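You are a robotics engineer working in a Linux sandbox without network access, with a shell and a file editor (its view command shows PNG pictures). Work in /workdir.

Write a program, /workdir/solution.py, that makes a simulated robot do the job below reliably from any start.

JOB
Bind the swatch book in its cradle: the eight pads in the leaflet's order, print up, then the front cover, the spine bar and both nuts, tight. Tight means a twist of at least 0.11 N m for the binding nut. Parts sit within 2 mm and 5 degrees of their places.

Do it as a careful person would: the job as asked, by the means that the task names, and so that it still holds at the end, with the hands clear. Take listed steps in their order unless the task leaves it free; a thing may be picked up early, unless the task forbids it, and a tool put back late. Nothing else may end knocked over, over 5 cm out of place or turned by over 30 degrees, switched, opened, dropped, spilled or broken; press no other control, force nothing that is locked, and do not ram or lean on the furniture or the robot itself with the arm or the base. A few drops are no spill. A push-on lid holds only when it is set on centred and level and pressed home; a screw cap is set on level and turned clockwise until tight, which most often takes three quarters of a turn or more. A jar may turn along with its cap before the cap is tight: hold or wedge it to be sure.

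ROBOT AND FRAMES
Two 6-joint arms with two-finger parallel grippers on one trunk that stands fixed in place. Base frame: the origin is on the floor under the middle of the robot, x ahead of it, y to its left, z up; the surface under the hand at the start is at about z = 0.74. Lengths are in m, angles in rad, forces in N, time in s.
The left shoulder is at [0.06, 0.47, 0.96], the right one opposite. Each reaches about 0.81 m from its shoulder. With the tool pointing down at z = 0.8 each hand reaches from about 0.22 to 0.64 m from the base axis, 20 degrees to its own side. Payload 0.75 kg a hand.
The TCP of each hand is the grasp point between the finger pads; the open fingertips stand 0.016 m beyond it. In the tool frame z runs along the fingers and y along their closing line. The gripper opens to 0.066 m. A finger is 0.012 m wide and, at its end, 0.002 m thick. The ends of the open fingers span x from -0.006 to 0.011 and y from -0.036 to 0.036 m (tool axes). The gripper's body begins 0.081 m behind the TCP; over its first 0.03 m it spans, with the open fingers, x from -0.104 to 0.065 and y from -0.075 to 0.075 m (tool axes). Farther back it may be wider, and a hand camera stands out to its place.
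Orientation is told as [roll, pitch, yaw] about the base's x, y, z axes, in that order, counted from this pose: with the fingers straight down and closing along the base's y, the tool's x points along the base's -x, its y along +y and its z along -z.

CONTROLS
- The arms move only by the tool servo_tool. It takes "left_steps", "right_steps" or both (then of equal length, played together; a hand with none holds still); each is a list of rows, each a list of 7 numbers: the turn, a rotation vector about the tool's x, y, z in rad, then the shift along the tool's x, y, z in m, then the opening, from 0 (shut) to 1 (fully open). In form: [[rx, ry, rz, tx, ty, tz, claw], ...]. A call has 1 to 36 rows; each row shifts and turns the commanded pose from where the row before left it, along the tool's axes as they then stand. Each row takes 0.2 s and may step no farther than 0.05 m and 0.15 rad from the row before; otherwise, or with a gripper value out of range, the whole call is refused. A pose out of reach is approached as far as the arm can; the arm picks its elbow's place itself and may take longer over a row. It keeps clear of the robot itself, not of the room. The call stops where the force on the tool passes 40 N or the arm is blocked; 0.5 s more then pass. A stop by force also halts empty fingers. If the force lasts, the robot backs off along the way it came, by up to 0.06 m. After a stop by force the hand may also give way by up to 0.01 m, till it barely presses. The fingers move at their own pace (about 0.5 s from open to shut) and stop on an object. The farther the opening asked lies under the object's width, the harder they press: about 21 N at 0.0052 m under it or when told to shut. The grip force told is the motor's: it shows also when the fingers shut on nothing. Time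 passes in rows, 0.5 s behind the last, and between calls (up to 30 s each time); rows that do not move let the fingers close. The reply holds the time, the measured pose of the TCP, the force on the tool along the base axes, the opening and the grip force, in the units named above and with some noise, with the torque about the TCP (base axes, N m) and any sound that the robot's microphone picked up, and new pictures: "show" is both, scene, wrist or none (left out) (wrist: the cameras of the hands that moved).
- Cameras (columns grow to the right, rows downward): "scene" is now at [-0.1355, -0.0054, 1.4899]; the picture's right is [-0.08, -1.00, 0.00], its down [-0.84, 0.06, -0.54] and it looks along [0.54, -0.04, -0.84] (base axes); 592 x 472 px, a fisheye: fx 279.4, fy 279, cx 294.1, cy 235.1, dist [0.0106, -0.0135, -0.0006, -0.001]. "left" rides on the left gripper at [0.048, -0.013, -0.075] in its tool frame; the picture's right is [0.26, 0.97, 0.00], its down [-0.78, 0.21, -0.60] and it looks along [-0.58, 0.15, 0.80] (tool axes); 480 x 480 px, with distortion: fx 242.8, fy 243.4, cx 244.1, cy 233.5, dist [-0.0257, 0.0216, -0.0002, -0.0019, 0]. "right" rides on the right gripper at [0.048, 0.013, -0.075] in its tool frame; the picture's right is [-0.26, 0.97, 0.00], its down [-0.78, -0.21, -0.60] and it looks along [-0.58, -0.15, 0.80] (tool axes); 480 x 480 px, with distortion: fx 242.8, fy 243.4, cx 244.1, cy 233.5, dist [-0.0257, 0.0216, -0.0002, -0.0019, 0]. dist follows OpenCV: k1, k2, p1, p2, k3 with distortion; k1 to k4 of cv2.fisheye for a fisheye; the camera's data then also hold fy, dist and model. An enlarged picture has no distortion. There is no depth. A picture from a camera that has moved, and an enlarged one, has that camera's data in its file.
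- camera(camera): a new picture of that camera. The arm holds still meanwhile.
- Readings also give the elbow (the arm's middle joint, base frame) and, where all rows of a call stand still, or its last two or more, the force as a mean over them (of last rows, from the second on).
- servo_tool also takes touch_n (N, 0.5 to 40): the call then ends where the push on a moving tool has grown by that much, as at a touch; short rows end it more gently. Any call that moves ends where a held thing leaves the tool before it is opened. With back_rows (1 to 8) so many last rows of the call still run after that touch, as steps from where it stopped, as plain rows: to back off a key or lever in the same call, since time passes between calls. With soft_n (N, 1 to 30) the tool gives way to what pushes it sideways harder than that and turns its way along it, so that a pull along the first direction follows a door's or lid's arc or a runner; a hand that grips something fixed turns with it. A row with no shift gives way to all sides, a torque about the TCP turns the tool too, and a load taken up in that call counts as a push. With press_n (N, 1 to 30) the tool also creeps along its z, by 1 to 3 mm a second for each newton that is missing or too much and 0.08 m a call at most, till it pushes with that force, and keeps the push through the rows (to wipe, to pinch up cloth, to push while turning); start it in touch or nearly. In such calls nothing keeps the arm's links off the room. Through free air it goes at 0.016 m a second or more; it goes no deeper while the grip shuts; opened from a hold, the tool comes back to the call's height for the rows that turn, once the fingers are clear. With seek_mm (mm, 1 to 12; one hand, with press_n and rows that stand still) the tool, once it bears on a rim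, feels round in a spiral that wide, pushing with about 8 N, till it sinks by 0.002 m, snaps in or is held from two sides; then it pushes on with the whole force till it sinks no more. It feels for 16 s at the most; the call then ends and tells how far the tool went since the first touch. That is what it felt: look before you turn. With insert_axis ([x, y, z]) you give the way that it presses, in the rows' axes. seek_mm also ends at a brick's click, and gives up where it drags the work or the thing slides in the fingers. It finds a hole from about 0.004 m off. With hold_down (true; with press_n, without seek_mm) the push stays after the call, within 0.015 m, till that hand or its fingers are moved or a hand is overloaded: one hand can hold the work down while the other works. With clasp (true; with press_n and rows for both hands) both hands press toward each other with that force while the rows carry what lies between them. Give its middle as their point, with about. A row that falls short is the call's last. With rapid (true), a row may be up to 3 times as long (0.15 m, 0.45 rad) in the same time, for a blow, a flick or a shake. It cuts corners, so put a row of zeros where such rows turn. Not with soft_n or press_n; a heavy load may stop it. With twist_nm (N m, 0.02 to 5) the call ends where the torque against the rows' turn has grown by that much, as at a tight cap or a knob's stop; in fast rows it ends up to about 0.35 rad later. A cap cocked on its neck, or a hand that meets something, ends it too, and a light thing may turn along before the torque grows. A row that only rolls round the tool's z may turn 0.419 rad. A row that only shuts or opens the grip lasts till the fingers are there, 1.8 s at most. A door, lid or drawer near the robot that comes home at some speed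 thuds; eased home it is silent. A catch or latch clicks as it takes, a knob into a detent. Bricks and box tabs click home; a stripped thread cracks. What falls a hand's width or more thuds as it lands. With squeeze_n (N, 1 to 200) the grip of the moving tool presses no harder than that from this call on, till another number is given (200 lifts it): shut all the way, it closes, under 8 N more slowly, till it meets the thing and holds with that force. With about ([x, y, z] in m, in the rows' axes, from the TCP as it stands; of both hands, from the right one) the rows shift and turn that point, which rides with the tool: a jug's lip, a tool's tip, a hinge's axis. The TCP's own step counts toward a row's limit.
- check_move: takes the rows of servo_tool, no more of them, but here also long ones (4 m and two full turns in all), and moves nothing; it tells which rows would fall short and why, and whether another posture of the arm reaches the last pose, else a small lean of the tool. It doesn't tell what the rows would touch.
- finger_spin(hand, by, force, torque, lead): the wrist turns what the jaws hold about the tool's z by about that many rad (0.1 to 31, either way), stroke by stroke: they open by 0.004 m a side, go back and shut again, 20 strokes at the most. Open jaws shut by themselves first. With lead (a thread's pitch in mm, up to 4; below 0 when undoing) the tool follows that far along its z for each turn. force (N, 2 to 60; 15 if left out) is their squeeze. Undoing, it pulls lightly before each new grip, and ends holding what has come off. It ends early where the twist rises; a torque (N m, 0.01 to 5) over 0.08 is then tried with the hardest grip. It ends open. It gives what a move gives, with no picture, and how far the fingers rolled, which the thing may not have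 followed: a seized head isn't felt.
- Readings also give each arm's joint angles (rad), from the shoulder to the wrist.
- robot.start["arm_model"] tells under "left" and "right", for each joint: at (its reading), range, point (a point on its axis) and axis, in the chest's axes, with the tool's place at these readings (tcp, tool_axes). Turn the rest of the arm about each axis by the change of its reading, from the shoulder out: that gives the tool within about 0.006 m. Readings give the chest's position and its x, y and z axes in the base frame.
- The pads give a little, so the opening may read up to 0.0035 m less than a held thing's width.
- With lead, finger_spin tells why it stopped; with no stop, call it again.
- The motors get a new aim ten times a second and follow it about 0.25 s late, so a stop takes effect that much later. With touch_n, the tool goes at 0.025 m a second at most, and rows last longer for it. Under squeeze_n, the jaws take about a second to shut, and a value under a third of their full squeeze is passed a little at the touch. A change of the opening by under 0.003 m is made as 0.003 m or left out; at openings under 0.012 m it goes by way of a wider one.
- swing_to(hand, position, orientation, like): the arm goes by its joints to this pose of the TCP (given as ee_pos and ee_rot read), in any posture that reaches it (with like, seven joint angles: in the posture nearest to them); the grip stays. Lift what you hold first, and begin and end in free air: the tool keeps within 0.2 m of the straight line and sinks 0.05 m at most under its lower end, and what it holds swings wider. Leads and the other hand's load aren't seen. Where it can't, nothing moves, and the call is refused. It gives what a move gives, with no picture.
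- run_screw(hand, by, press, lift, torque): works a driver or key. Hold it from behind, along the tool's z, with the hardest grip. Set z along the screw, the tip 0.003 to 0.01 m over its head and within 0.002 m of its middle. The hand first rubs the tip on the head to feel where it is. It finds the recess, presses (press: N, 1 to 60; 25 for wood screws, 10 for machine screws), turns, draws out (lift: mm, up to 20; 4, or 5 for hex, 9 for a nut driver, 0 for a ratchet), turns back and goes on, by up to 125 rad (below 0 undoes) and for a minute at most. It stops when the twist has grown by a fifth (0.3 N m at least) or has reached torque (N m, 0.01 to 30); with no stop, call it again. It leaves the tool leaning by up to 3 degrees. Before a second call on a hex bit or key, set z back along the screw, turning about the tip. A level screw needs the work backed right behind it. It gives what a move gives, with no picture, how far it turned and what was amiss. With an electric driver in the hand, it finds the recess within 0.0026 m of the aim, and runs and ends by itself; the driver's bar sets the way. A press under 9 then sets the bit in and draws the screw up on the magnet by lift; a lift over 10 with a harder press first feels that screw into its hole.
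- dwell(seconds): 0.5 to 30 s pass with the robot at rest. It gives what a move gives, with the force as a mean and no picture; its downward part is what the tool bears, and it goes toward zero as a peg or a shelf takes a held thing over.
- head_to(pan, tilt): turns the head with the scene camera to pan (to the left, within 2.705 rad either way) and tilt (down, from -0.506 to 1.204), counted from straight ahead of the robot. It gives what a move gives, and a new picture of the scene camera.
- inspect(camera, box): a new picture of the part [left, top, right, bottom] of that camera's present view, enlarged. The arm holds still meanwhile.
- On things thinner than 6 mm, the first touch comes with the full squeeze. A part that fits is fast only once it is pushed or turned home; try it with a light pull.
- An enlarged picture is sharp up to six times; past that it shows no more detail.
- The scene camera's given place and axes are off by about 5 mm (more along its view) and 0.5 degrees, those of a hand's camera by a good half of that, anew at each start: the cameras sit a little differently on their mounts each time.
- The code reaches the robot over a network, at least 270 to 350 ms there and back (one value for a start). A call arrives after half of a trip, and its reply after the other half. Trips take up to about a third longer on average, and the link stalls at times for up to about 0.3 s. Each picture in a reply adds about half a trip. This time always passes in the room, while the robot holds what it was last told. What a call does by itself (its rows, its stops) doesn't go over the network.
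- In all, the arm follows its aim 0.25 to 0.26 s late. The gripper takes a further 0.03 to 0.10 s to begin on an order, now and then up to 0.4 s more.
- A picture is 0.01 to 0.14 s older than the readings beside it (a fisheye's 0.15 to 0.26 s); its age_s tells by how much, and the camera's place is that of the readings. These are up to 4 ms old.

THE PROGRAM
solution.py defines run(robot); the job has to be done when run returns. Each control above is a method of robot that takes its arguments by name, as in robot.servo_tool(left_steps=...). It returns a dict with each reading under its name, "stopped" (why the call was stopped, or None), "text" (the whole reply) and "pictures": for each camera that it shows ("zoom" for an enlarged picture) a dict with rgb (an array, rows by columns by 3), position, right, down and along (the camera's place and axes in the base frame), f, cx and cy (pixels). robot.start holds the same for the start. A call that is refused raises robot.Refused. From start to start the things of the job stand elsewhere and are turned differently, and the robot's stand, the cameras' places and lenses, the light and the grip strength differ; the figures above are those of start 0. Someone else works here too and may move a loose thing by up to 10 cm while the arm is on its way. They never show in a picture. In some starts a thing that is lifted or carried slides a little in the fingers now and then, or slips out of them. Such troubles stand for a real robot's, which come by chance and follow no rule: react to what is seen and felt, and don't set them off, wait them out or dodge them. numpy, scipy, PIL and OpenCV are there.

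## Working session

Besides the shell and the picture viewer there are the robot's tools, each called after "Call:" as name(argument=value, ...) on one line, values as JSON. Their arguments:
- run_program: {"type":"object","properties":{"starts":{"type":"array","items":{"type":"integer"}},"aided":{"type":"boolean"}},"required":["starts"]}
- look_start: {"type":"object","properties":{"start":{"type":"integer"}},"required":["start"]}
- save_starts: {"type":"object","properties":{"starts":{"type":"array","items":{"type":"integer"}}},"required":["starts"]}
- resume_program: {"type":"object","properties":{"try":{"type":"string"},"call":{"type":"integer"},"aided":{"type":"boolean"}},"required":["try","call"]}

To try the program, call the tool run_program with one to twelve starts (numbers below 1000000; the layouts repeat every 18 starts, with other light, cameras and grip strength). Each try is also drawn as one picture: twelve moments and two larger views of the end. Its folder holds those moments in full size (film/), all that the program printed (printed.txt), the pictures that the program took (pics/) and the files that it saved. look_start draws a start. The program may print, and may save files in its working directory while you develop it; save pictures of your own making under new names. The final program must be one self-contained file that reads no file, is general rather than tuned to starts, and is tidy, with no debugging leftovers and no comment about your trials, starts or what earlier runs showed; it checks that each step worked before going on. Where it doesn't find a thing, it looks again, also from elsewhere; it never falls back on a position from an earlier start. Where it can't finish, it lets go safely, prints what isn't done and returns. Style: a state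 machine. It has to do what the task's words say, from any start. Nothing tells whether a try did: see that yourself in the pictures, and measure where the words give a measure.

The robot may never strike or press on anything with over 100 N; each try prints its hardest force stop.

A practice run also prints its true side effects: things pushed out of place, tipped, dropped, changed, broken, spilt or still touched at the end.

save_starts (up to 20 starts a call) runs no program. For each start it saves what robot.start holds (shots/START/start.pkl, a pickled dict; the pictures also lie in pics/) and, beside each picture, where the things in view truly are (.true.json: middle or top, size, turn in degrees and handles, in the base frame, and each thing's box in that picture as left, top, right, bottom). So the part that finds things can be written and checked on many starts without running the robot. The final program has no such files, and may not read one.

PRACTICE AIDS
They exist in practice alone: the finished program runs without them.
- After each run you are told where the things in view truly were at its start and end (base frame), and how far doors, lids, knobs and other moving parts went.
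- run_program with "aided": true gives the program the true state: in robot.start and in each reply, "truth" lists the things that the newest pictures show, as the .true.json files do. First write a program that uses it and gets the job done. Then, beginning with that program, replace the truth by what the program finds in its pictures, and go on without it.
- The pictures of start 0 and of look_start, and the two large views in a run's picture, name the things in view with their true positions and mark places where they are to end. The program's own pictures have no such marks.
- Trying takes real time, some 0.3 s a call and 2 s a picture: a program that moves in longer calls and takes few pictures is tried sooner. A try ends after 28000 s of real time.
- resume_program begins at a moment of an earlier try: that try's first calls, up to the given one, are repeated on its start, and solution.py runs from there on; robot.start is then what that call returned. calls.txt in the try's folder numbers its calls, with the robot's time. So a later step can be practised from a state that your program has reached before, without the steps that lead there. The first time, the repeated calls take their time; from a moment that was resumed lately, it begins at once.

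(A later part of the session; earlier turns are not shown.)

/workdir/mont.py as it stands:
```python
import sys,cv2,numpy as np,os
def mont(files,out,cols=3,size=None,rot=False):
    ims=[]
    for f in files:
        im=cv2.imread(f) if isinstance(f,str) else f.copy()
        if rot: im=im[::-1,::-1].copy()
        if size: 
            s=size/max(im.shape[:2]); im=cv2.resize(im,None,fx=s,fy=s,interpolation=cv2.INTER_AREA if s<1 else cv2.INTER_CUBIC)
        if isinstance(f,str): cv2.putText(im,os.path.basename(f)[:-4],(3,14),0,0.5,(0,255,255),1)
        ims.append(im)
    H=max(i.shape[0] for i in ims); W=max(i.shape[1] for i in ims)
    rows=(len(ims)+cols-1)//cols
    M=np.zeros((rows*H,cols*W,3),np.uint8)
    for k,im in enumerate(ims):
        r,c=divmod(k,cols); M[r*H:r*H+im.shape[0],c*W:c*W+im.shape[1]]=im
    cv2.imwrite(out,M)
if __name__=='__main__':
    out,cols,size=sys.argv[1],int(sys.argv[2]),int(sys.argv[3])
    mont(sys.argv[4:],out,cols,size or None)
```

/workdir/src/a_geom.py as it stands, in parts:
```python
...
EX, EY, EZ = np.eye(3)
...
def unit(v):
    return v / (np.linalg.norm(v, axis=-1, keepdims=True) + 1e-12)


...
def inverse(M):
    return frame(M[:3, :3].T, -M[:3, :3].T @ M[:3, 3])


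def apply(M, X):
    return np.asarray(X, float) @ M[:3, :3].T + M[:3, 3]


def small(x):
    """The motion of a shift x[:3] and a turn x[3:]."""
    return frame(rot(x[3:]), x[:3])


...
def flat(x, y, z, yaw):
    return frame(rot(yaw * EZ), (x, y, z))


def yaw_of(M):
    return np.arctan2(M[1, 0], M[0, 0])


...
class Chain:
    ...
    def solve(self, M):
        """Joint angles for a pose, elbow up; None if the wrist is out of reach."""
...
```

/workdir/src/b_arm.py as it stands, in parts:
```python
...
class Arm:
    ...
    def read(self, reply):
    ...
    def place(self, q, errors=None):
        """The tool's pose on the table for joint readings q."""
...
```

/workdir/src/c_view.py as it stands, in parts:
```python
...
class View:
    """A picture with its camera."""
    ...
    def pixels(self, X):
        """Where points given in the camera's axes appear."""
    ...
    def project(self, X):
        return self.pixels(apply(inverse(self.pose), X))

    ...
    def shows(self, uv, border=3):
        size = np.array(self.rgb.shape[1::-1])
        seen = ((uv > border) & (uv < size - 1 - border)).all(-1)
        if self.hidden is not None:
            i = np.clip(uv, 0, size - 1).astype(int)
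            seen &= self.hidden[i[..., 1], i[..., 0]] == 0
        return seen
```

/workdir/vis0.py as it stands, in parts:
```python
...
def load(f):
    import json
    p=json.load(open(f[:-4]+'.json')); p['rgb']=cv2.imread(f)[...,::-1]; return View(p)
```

View /workdir/tmp/a.png

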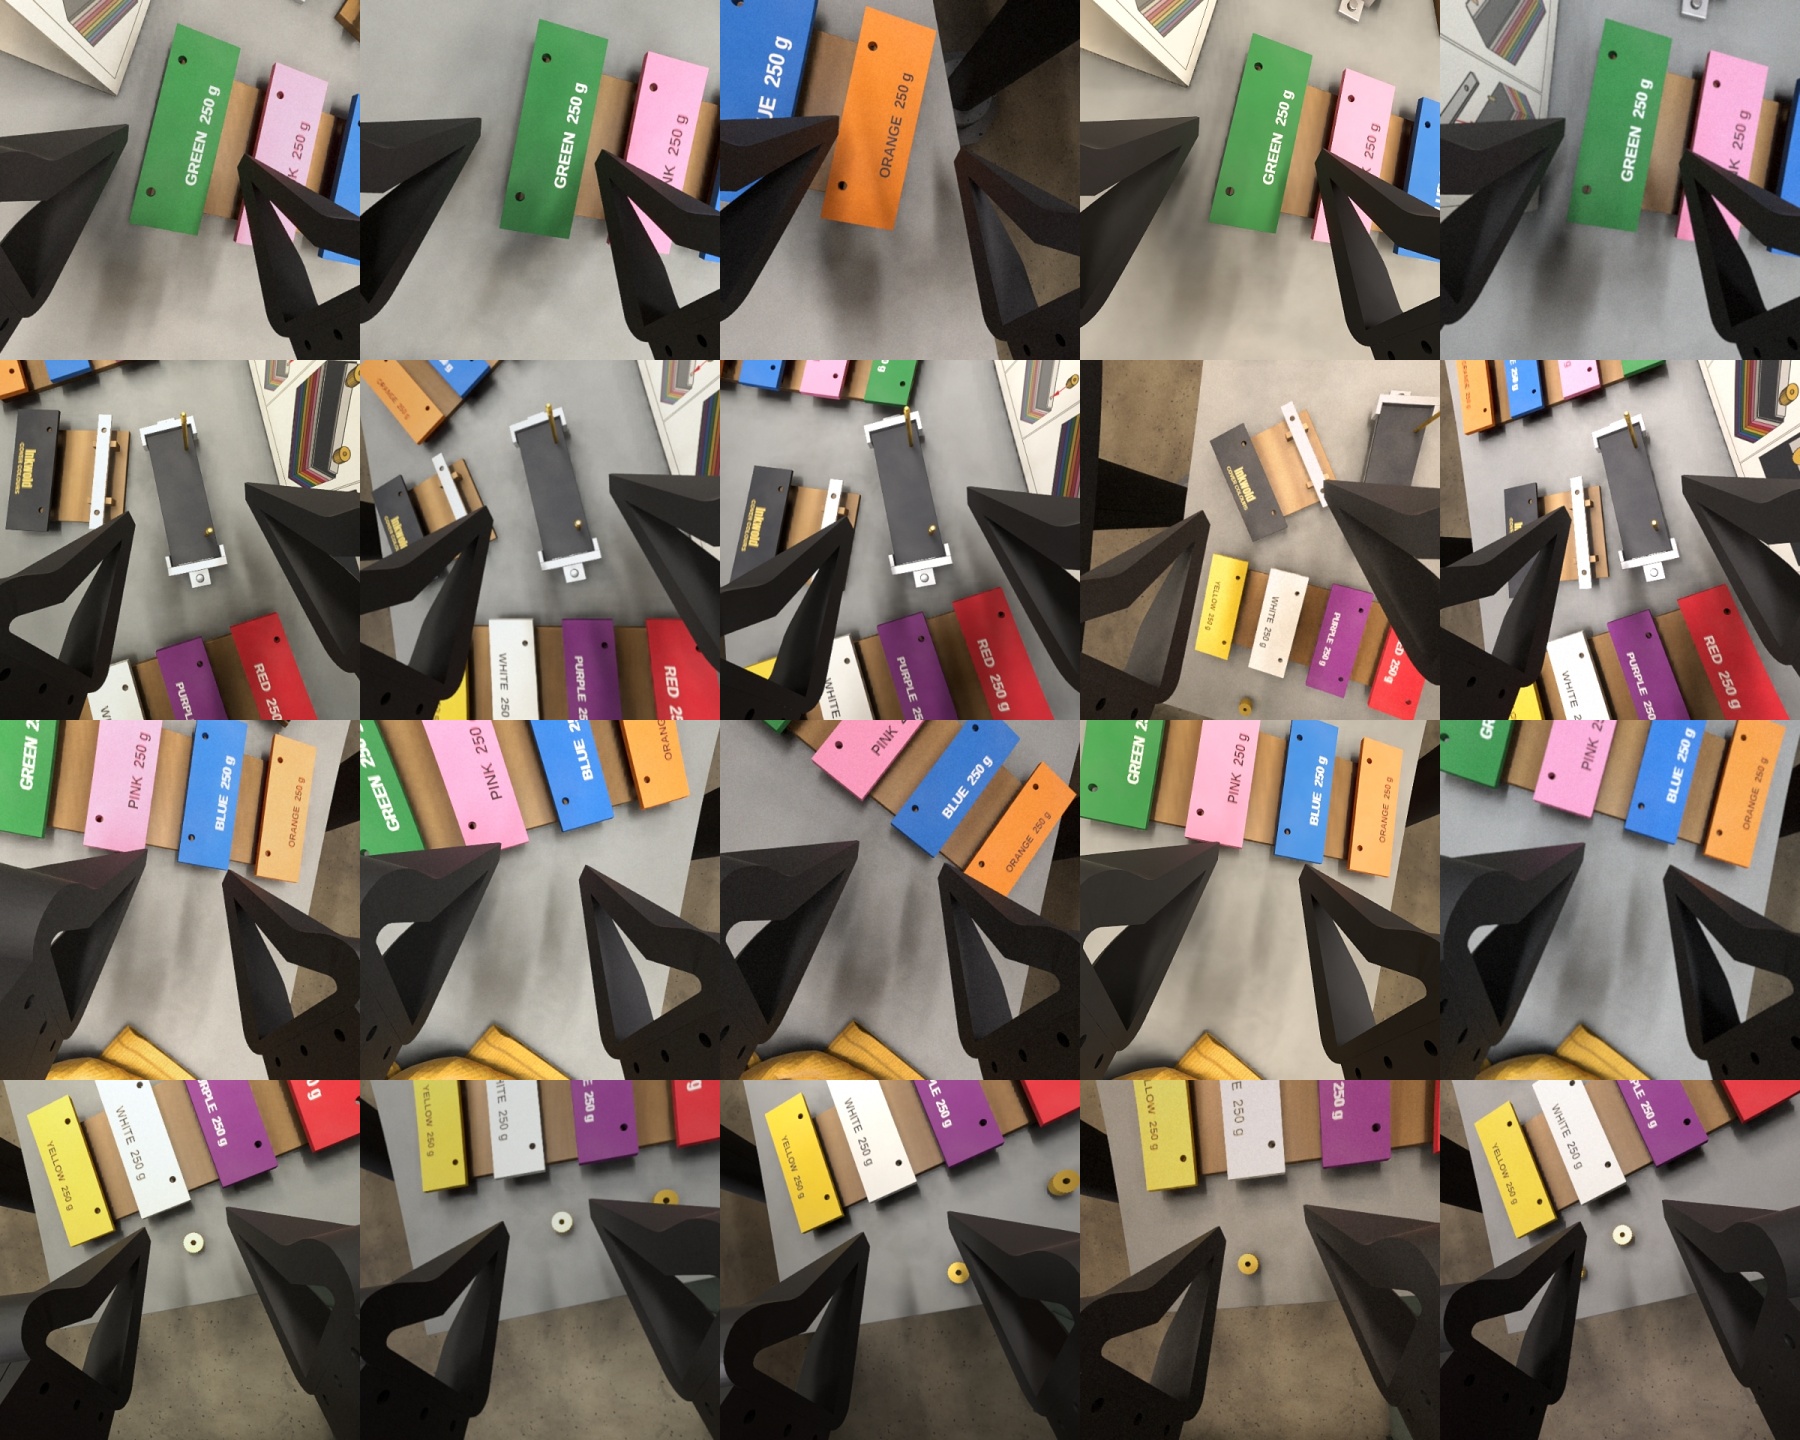

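```bash
cd /workdir && cat > src/d_fit.py <<'EOF'


# ---------------------------------------------------------------- shapes, and fitting their edges to pictures
# A part's origin is the middle of its top face; x runs along it, y toward its holes, z up.

POST_X, POST_Y, POST_RADIUS, POST_HEIGHT = 0.05, 0.017, 0.0025, 0.054
RIM, LOWER, HOLE, POST = range(4)


def ring(centre, radius, count, inward=False):
    a = np.arange(count) * 2 * np.pi / count
    out = np.column_stack([np.cos(a), np.sin(a), 0 * a])
    return centre + radius * out, np.cross(EZ, out), -out if inward else out


def line(a, b, out, step):
    count = max(2, int(np.linalg.norm(np.subtract(b, a)) / step) + 1)
    return np.linspace(a, b, count), np.tile(unit(np.subtract(b, a)), (count, 1)), np.tile(out, (count, 1))


def joined(pieces):
    """Points, directions along the edge, directions away from the face, and kinds."""
    return [np.concatenate([p[0][k] for p in pieces]) for k in range(3)] + [
        np.concatenate([np.full(len(p[0][0]), p[1]) for p in pieces])]


def post_edges(foot, eye, low, high):
    across = unit(np.cross(EZ, eye - foot))
    return [(line(foot + s * POST_RADIUS * across + low * EZ, foot + s * POST_RADIUS * across + high * EZ, s * across, 0.002), POST)
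            for s in (1, -1)]


class Plate:
    def __init__(self, length, width, thickness, hole_y, hole_radius=0.0035, dull=True):
        self.length, self.width, self.thickness = length, width, thickness
        self.hole_y, self.hole_radius, self.dull = hole_y, hole_radius, dull
        self.holes = np.array([[-POST_X, hole_y, 0], [POST_X, hole_y, 0]])
        x, y = np.meshgrid(np.linspace(-0.46, 0.46, 12) * length, np.array([-0.4, -0.15, 0.15, 0.4]) * width)
        self.face = np.column_stack([x.ravel(), y.ravel(), 0 * x.ravel()])

    def sides(self):
        a, b = self.length / 2, self.width / 2
        for s in (1, -1):
            yield line([0.002 - a, s * b, 0], [a - 0.002, s * b, 0], s * EY, 0.004)
            yield line([s * a, 0.002 - b, 0], [s * a, b - 0.002, 0], s * EX, 0.0025)

    def edges(self, eye):
        pieces = [(ring(h, self.hole_radius, 14, True), HOLE) for h in self.holes]
        for P, T, out in self.sides():
            pieces.append(((P, T, out), RIM))
            if unit(eye - P.mean(0)) @ out[0] > 0.08:
                pieces.append(((P - self.thickness * EZ, T, out - 2 * EZ), LOWER))
        return joined(pieces)


class Back(Plate):
    """The back cover with its two posts. The cradle's brackets hide its corners."""

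    def edges(self, eye):
        pieces = [(line([-0.058, s * self.width / 2, 0], [0.058, s * self.width / 2, 0], s * EY, 0.004), RIM) for s in (1, -1)]
        for s in (1, -1):
            if unit(eye - s * self.length / 2 * EX) @ (s * EX) < 0:
                pieces.append((line([s * self.length / 2, -0.02, 0], [s * self.length / 2, 0.02, 0], s * EX, 0.003), RIM))
        for foot in self.holes:
            if np.linalg.norm((eye - foot)[:2]) > 0.25 * eye[2]:
                pieces += post_edges(foot, eye, 0.003, POST_HEIGHT - 0.003)
        return joined(pieces)


class Nut:
    radius, bore, thickness, dull = 0.01, 0.0027, 0.012, False
    face = ring(np.zeros(3), 0.0065, 16)[0]

    def edges(self, eye):
        P, T, out = ring(np.zeros(3), self.radius, 36)
        front = np.einsum("ij,ij->i", unit(eye - P), out) > 0.12
        return joined([((P, T, out), RIM), (ring(np.zeros(3), self.bore, 16, True), HOLE),
                       ((P[front] - self.thickness * EZ, T[front], out[front] - 2 * EZ), LOWER)])


PAD, COVER = Plate(0.15, 0.052, 0.005, POST_Y), Plate(0.15, 0.052, 0.003, POST_Y)
BAR, BACK, NUT = Plate(0.14, 0.016, 0.003, 0.0, dull=False), Back(0.15, 0.052, 0.003, POST_Y), Nut()


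def face_colour(view, shape, M):
    """The colour of a part's top face; M leads from the part's axes to the camera's."""
    uv = view.pixels(apply(M, shape.face))
    seen = view.shows(uv)
    return np.median(view.colours(uv)[seen], axis=0) if seen.sum() >= 4 else None


class EdgeSearch:
    """The colour steps that lie near a shape's expected edges in one picture."""

    def __init__(self, view, shape, place, x, reach):
        M = place(x)
        P, T, out, kind = shape.edges(inverse(M)[:3, 3])
        X = apply(M, P)
        uv = view.pixels(X)
        seen = view.shows(uv) & (X[:, 2] > 0.02)
        P, T, out, uv, self.kind = P[seen], T[seen], out[seen], uv[seen], kind[seen]
        self.share, self.uv, self.empty = seen.mean(), uv, seen.sum() < 8
        if self.empty:
            return
        along = unit(view.pixels(apply(M, P + 1e-4 * T)) - uv)
        normal = along[:, ::-1] * [1, -1]
        normal *= np.where(np.sum(normal * (view.pixels(apply(M, P + 1e-4 * out)) - uv), 1) < 0, -1, 1)[:, None]
        self.normal = normal
        self.slope = np.stack([np.sum(normal * (view.pixels(apply(place(x + 1e-5 * e), P)) - uv), 1) / 1e-5
                               for e in np.eye(len(x))], 1)
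        k = np.arange(-reach - 3, reach + 1.01, 0.5)
        track = uv[:, None] + k[:, None] * normal[:, None]
        aside = along[:, None] * np.where(self.kind == HOLE, 0.4, 1.5)[:, None, None]
        colours = (view.colours(track) + view.colours(track + aside) + view.colours(track - aside)) / 3
        step = np.linalg.norm(colours[:, 2:] - colours[:, :-2], axis=-1)
        a, b, c = step[:, 4:-2], step[:, 5:-1], step[:, 6:]
        self.offset = k[6:-2] + 0.25 * np.clip((a - c) / np.minimum(a - 2 * b + c, -1e-6), -1, 1)
        level = 1.5 + 0.02 * np.linalg.norm(colours[:, 6:-2], axis=-1)
        self.strength = (b >= a) * (b > c) * b ** 2 / (b ** 2 + level ** 2) * view.shows(track[:, 6:-2], 2)
        self.strength *= np.minimum(1, 0.25 + 2 * b / (step.max(1, keepdims=True) + 1e-6))
        face = face_colour(view, shape, M)
        if shape.dull and face is not None:
            inner = colours[:, 1:-7] + 12
            tint = np.linalg.norm(unit(inner) - unit(face + 12), axis=-1) / 0.1
            shade = np.log(np.linalg.norm(inner, axis=-1) / np.linalg.norm(face + 12)) / 0.35
            like = 0.1 + 0.9 * np.exp(-0.5 * (tint ** 2 + shade ** 2))
            self.strength *= np.where(np.isin(self.kind, (RIM, HOLE))[:, None], like, 0.6)

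    def pull(self, dx, blur):
        """For each edge point, how far off the likeliest step lies, and how much it counts."""
        off = self.offset - (self.slope @ dx)[:, None]
        w = self.strength * np.exp(-0.5 * (off / blur) ** 2)
        total = w.sum(1)
        return (w * off).sum(1) / (total + 1e-9), total / (total + 0.2)


class Fit:
    """Finds the numbers x that lay shapes' edges on the edges in pictures.

    Each sight is (view, shape, place); place(x) leads from the shape's axes to the camera's.
    spread tells how far from zero x is expected, reach how many pixels away the edges may be."""

    PIXEL_NOISE = 1.0

    def __init__(self, sights, spread, reach):
        prior = np.diag(1 / np.square(spread))
        self.x, self.information = np.zeros(len(spread)), prior
        for far in [r for r in (reach, reach / 2) if r > 4] + [4, 3]:
            searches = [EdgeSearch(*sight, self.x, far) for sight in sights]
            usable = [s for s in searches if not s.empty]
            dx = np.zeros_like(self.x)
            for blur in np.geomspace(0.5 * far if far > 3 else 0.8, max(0.55, 0.12 * far), 8):
                H, g = prior.copy(), -prior @ (self.x + dx)
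                for s in usable:
                    off, weight = s.pull(dx, blur)
                    weighted = s.slope.T * weight / max(self.PIXEL_NOISE, blur) ** 2
                    H += weighted @ s.slope
                    g += weighted @ off
                dx += np.linalg.solve(H, g)
            self.x, self.information = self.x + dx, H
        self.searches, self.rest = searches, dx

    def support(self, index=0, kinds=(RIM, HOLE)):
        """The share of a sight's edge points of these kinds that have a clear step within a pixel."""
        s = self.searches[index]
        chosen = np.isin(s.kind, kinds)
        if s.empty or chosen.sum() < 4:
            return 0.0
        near = np.abs(s.offset - (s.slope @ self.rest)[:, None]) < 1.0
        return float(((s.strength * near).max(1) > 0.3)[chosen].mean())


FREE, ON_TABLE = np.ones(6), np.array([1, 1, 1e-3, 1e-3, 1e-3, 1])


def fit_part(views, shape, M, spread, reach):
    """Refines a part's pose M in pictures whose cameras are known; spread is along and about the part's axes."""
    fit = Fit([(v, shape, lambda x, eye=inverse(v.pose): eye @ M @ small(x)) for v in views], spread, reach)
    return M @ small(fit.x), fit
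EOF
cat > src/e_find.py <<'EOF'


# ---------------------------------------------------------------- finding the parts from the head

TABLE_Z, RAIL_Z, BACK_Z = 0.74, 0.758, 0.765


class Plan:
    """The table as from straight above, put together from several views; rows run along x, columns along y."""

    def __init__(self, views, z, low, high, cell):
        self.low, self.cell, self.z = np.array(low), cell, z
        x, y = np.meshgrid(np.arange(low[0], high[0], cell), np.arange(low[1], high[1], cell), indexing="ij")
        points = np.stack([x, y, np.full_like(x, z)], -1)
        total, weight = np.zeros(x.shape + (3,), np.float32), np.zeros(x.shape, np.float32)
        for view in views:
            uv = view.project(points)
            w = np.clip(np.minimum(uv, np.array(view.rgb.shape[1::-1]) - 1 - uv).min(-1) - 2, 0, None).astype(np.float32)
            total += view.colours(uv) * w[..., None]
            weight += w
        self.known = weight > 0
        self.image = total / np.maximum(weight, 1e-6)[..., None]
        self.image[~self.known] = np.median(self.image[self.known], axis=0)

    def point(self, row, column):
        return self.low + self.cell * np.array([row, column])

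    def plates(self, shapes, count):
        """For each shape, the poses at which the picture has the most of its outline."""
        image = np.sqrt(self.image + 8)
        height, width = image.shape[:2]
        side = int(np.hypot(height, width))
        found = [[] for _ in shapes]
        for yaw in np.radians(np.arange(-180, 0, 3.0)):
            c, s = np.cos(yaw), np.sin(yaw)
            A = np.array([[s, c, 0], [c, -s, 0]])
            A[:, 2] = np.array([width, height]) / 2 - A[:, :2] @ [side / 2, side / 2]
            turned = cv2.warpAffine(image, A, (side, side), flags=cv2.INTER_LINEAR | cv2.WARP_INVERSE_MAP, borderMode=cv2.BORDER_REPLICATE)
            inside = cv2.warpAffine(self.known.astype(np.uint8), A, (side, side), flags=cv2.WARP_INVERSE_MAP)
            along, across = cv2.Sobel(turned, -1, 1, 0, scale=0.125), cv2.Sobel(turned, -1, 0, 1, scale=0.125)
            for shape, best in zip(shapes, found):
                a, b = round(shape.length / 2 / self.cell), round(shape.width / 2 / self.cell)
                long = self.edge_strength(across, (a // 2, 1))
                short = self.edge_strength(along, (1, 3 * b // 2))
                score = sum(np.roll(long, (i * b, j * a // 4), (0, 1)) for i in (1, -1) for j in (3, 1, -1, -3)) / 12
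                score = inside * (score + (np.roll(short, a, 1) + np.roll(short, -a, 1)) / 6)
                for v, u in zip(*np.nonzero((score > 0.45) & (score == cv2.dilate(score, np.ones((15, 15)))))):
                    column, row = A @ [u, v, 1]
                    best.append((score[v, u], *self.point(row, column), yaw))
        return [self.distinct(best, count) for best in found]

    @staticmethod
    def edge_strength(gradient, window):
        g = cv2.blur(gradient, window)
        g = cv2.dilate(cv2.transform(g * g, np.ones((1, 3))), np.ones((3, 1) if window[1] == 1 else (1, 3)))
        return g / (g + 0.35 ** 2)

    @staticmethod
    def distinct(found, count):
        kept = []
        for _, x, y, yaw in sorted(found, reverse=True):
            if len(kept) < count and all(np.hypot(x - k[0], y - k[1]) > 0.012 for k in kept):
                kept.append((x, y, yaw))
        return kept
EOF
cat > dev.py <<'EOF'
import glob,pickle,time,sys,json
exec(''.join(open(f).read() for f in sorted(glob.glob('/workdir/src/*.py'))))
from mont import mont
np.set_printoptions(precision=2,suppress=True,linewidth=200)
RUNS=['runs/011_start9']+['runs/012_start%d'%s for s in (2,6,11,16,5)]
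def draw(view,items,scale=1):
    im=cv2.resize(view.rgb[...,::-1].copy(),None,fx=scale,fy=scale,interpolation=cv2.INTER_CUBIC)
    for shape,M in items:
        P,_,_,k=shape.edges(inverse(M)[:3,3]); X=apply(M,P)
        for p,kk,z in zip(view.pixels(X),k,X[:,2]):
            if z>0.02 and np.abs(p).max()<2000: cv2.circle(im,tuple(int(v) for v in np.round(((p+.5)*scale-.5)*8)),6,[(0,255,0),(255,128,0),(0,0,255),(255,0,255)][kk],-1,cv2.LINE_AA,3)
    return im
EOF
cat > t1.py <<'EOF'
exec(open('dev.py').read())
ims=[]
for r in RUNS:
    d=pickle.load(open(r+'/data.pkl','rb')); views=[View(p) for p in d['tiles']]
    t=time.time(); plan=Plan(views,0.762,(0.22,-0.58),(0.78,0.5),0.002); c=plan.plates([PAD,BAR],16); print(r,time.time()-t)
    im=plan.image[...,::-1].astype(np.uint8).copy()
    for sh,cs in zip((PAD,BAR),c):
        for i,(x,y,yaw) in enumerate(cs):
            M,fit=fit_part(views,sh,flat(x,y,0.763 if sh is PAD else .761,yaw),ON_TABLE*[.004,.004,1,1,1,.04],7)
            sup=[(round(fit.support(k,(RIM,)),2),round(fit.support(k,(HOLE,)),2)) for k in range(3) if fit.searches[k].share>.6]
            if r==RUNS[1]: print(i,M[:2,3]*1e3,round(np.degrees(yaw_of(M))),sup)
            P=apply(M,[[s*sh.length/2,u*sh.width/2,0] for s,u in((1,1),(1,-1),(-1,-1),(-1,1))]); q=((P[:,:2]-plan.low)/plan.cell)[:,::-1].astype(np.int32)
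            if sh is PAD or i<6: cv2.polylines(im,[q],True,(0,255,0) if sh is PAD else (0,0,255)); cv2.putText(im,str(i),tuple(map(int,q.mean(0))),0,.4,(0,255,0) if sh is PAD else (0,0,255))
    ims.append(im)
mont(ims,'tmp/a.png',2,800)
EOF
python3 t1.py
```

```text
runs/011_start9 1.6669273376464844
runs/012_start2 1.5018088817596436
0 [ 453.1  -207.11] -83 [(0.95, 0.57), (0.89, 0.61)]
1 [455.49 288.46] -85 [(1.0, 0.64)]
2 [566.27  37.11] -90 [(0.91, 0.5), (0.81, 0.46)]
3 [394.54 108.13] -105 [(1.0, 0.75), (1.0, 0.68)]
4 [ 620.21 -187.35] -83 [(0.85, 0.64), (1.0, 0.93)]
5 [ 370.21 -217.33] -83 [(0.94, 0.54), (0.89, 0.71)]
6 [731.09 -64.25] -89 [(0.22, 0.14)]
7 [621.83 301.64] -85 [(0.97, 0.71)]
8 [538.73 295.18] -85 [(1.0, 0.61)]
9 [ 537.37 -197.65] -83 [(0.99, 0.64), (1.0, 0.82)]
10 [371.81 281.59] -85 [(1.0, 0.57)]
11 [ 457.18 -230.31] -83 [(0.59, 0.04), (0.57, 0.07)]
12 [731.   -40.79] -90 [(0.15, 0.04)]
13 [681.74 -53.44] -95 [(0.24, 0.07)]
14 [373.02 258.73] -85 [(0.59, 0.07)]
15 [705.67 212.87] -117 [(0.53, 0.57)]
0 [749.59 -51.36] -90 [(0.4, 0.57)]
1 [422.57 278.96] -85 [(0.59, 0.18)]
2 [506.75 280.51] -85 [(0.59, 0.46)]
3 [359.37 107.66] -105 [(0.88, 0.32), (0.95, 0.18)]
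4 [589.64 293.2 ] -85 [(0.93, 0.46)]
5 [ 589.01 -185.53] -83 [(0.82, 0.43), (0.63, 0.5)]
6 [ 339.47 -226.64] -83 [(0.93, 0.39), (0.8, 0.39)]
7 [338.77 271.64] -85 [(0.96, 0.39)]
8 [ 505.47 -200.39] -83 [(0.5, 0.25), (0.51, 0.25)]
9 [532.8   41.52] -88 [(0.56, 0.21), (0.65, 0.11)]
10 [490.95 297.61] -85 [(0.42, 0.36)]
11 [ 421.15 -208.51] -83 [(0.68, 0.25), (0.61, 0.29)]
12 [719.05  86.93] -117 [(0.75, 0.43), (0.75, 0.43)]
13 [458.06  83.57] -105 [(0.57, 0.29), (0.65, 0.29)]
14 [750.55 -22.22] -92 [(0.51, 0.36)]
15 [490.75 283.86] -99 [(0.38, 0.39)]
runs/012_start6 1.5084092617034912
runs/012_start11 1.4858644008636475
runs/012_start16 1.5023143291473389
runs/012_start5 1.4879474639892578
```

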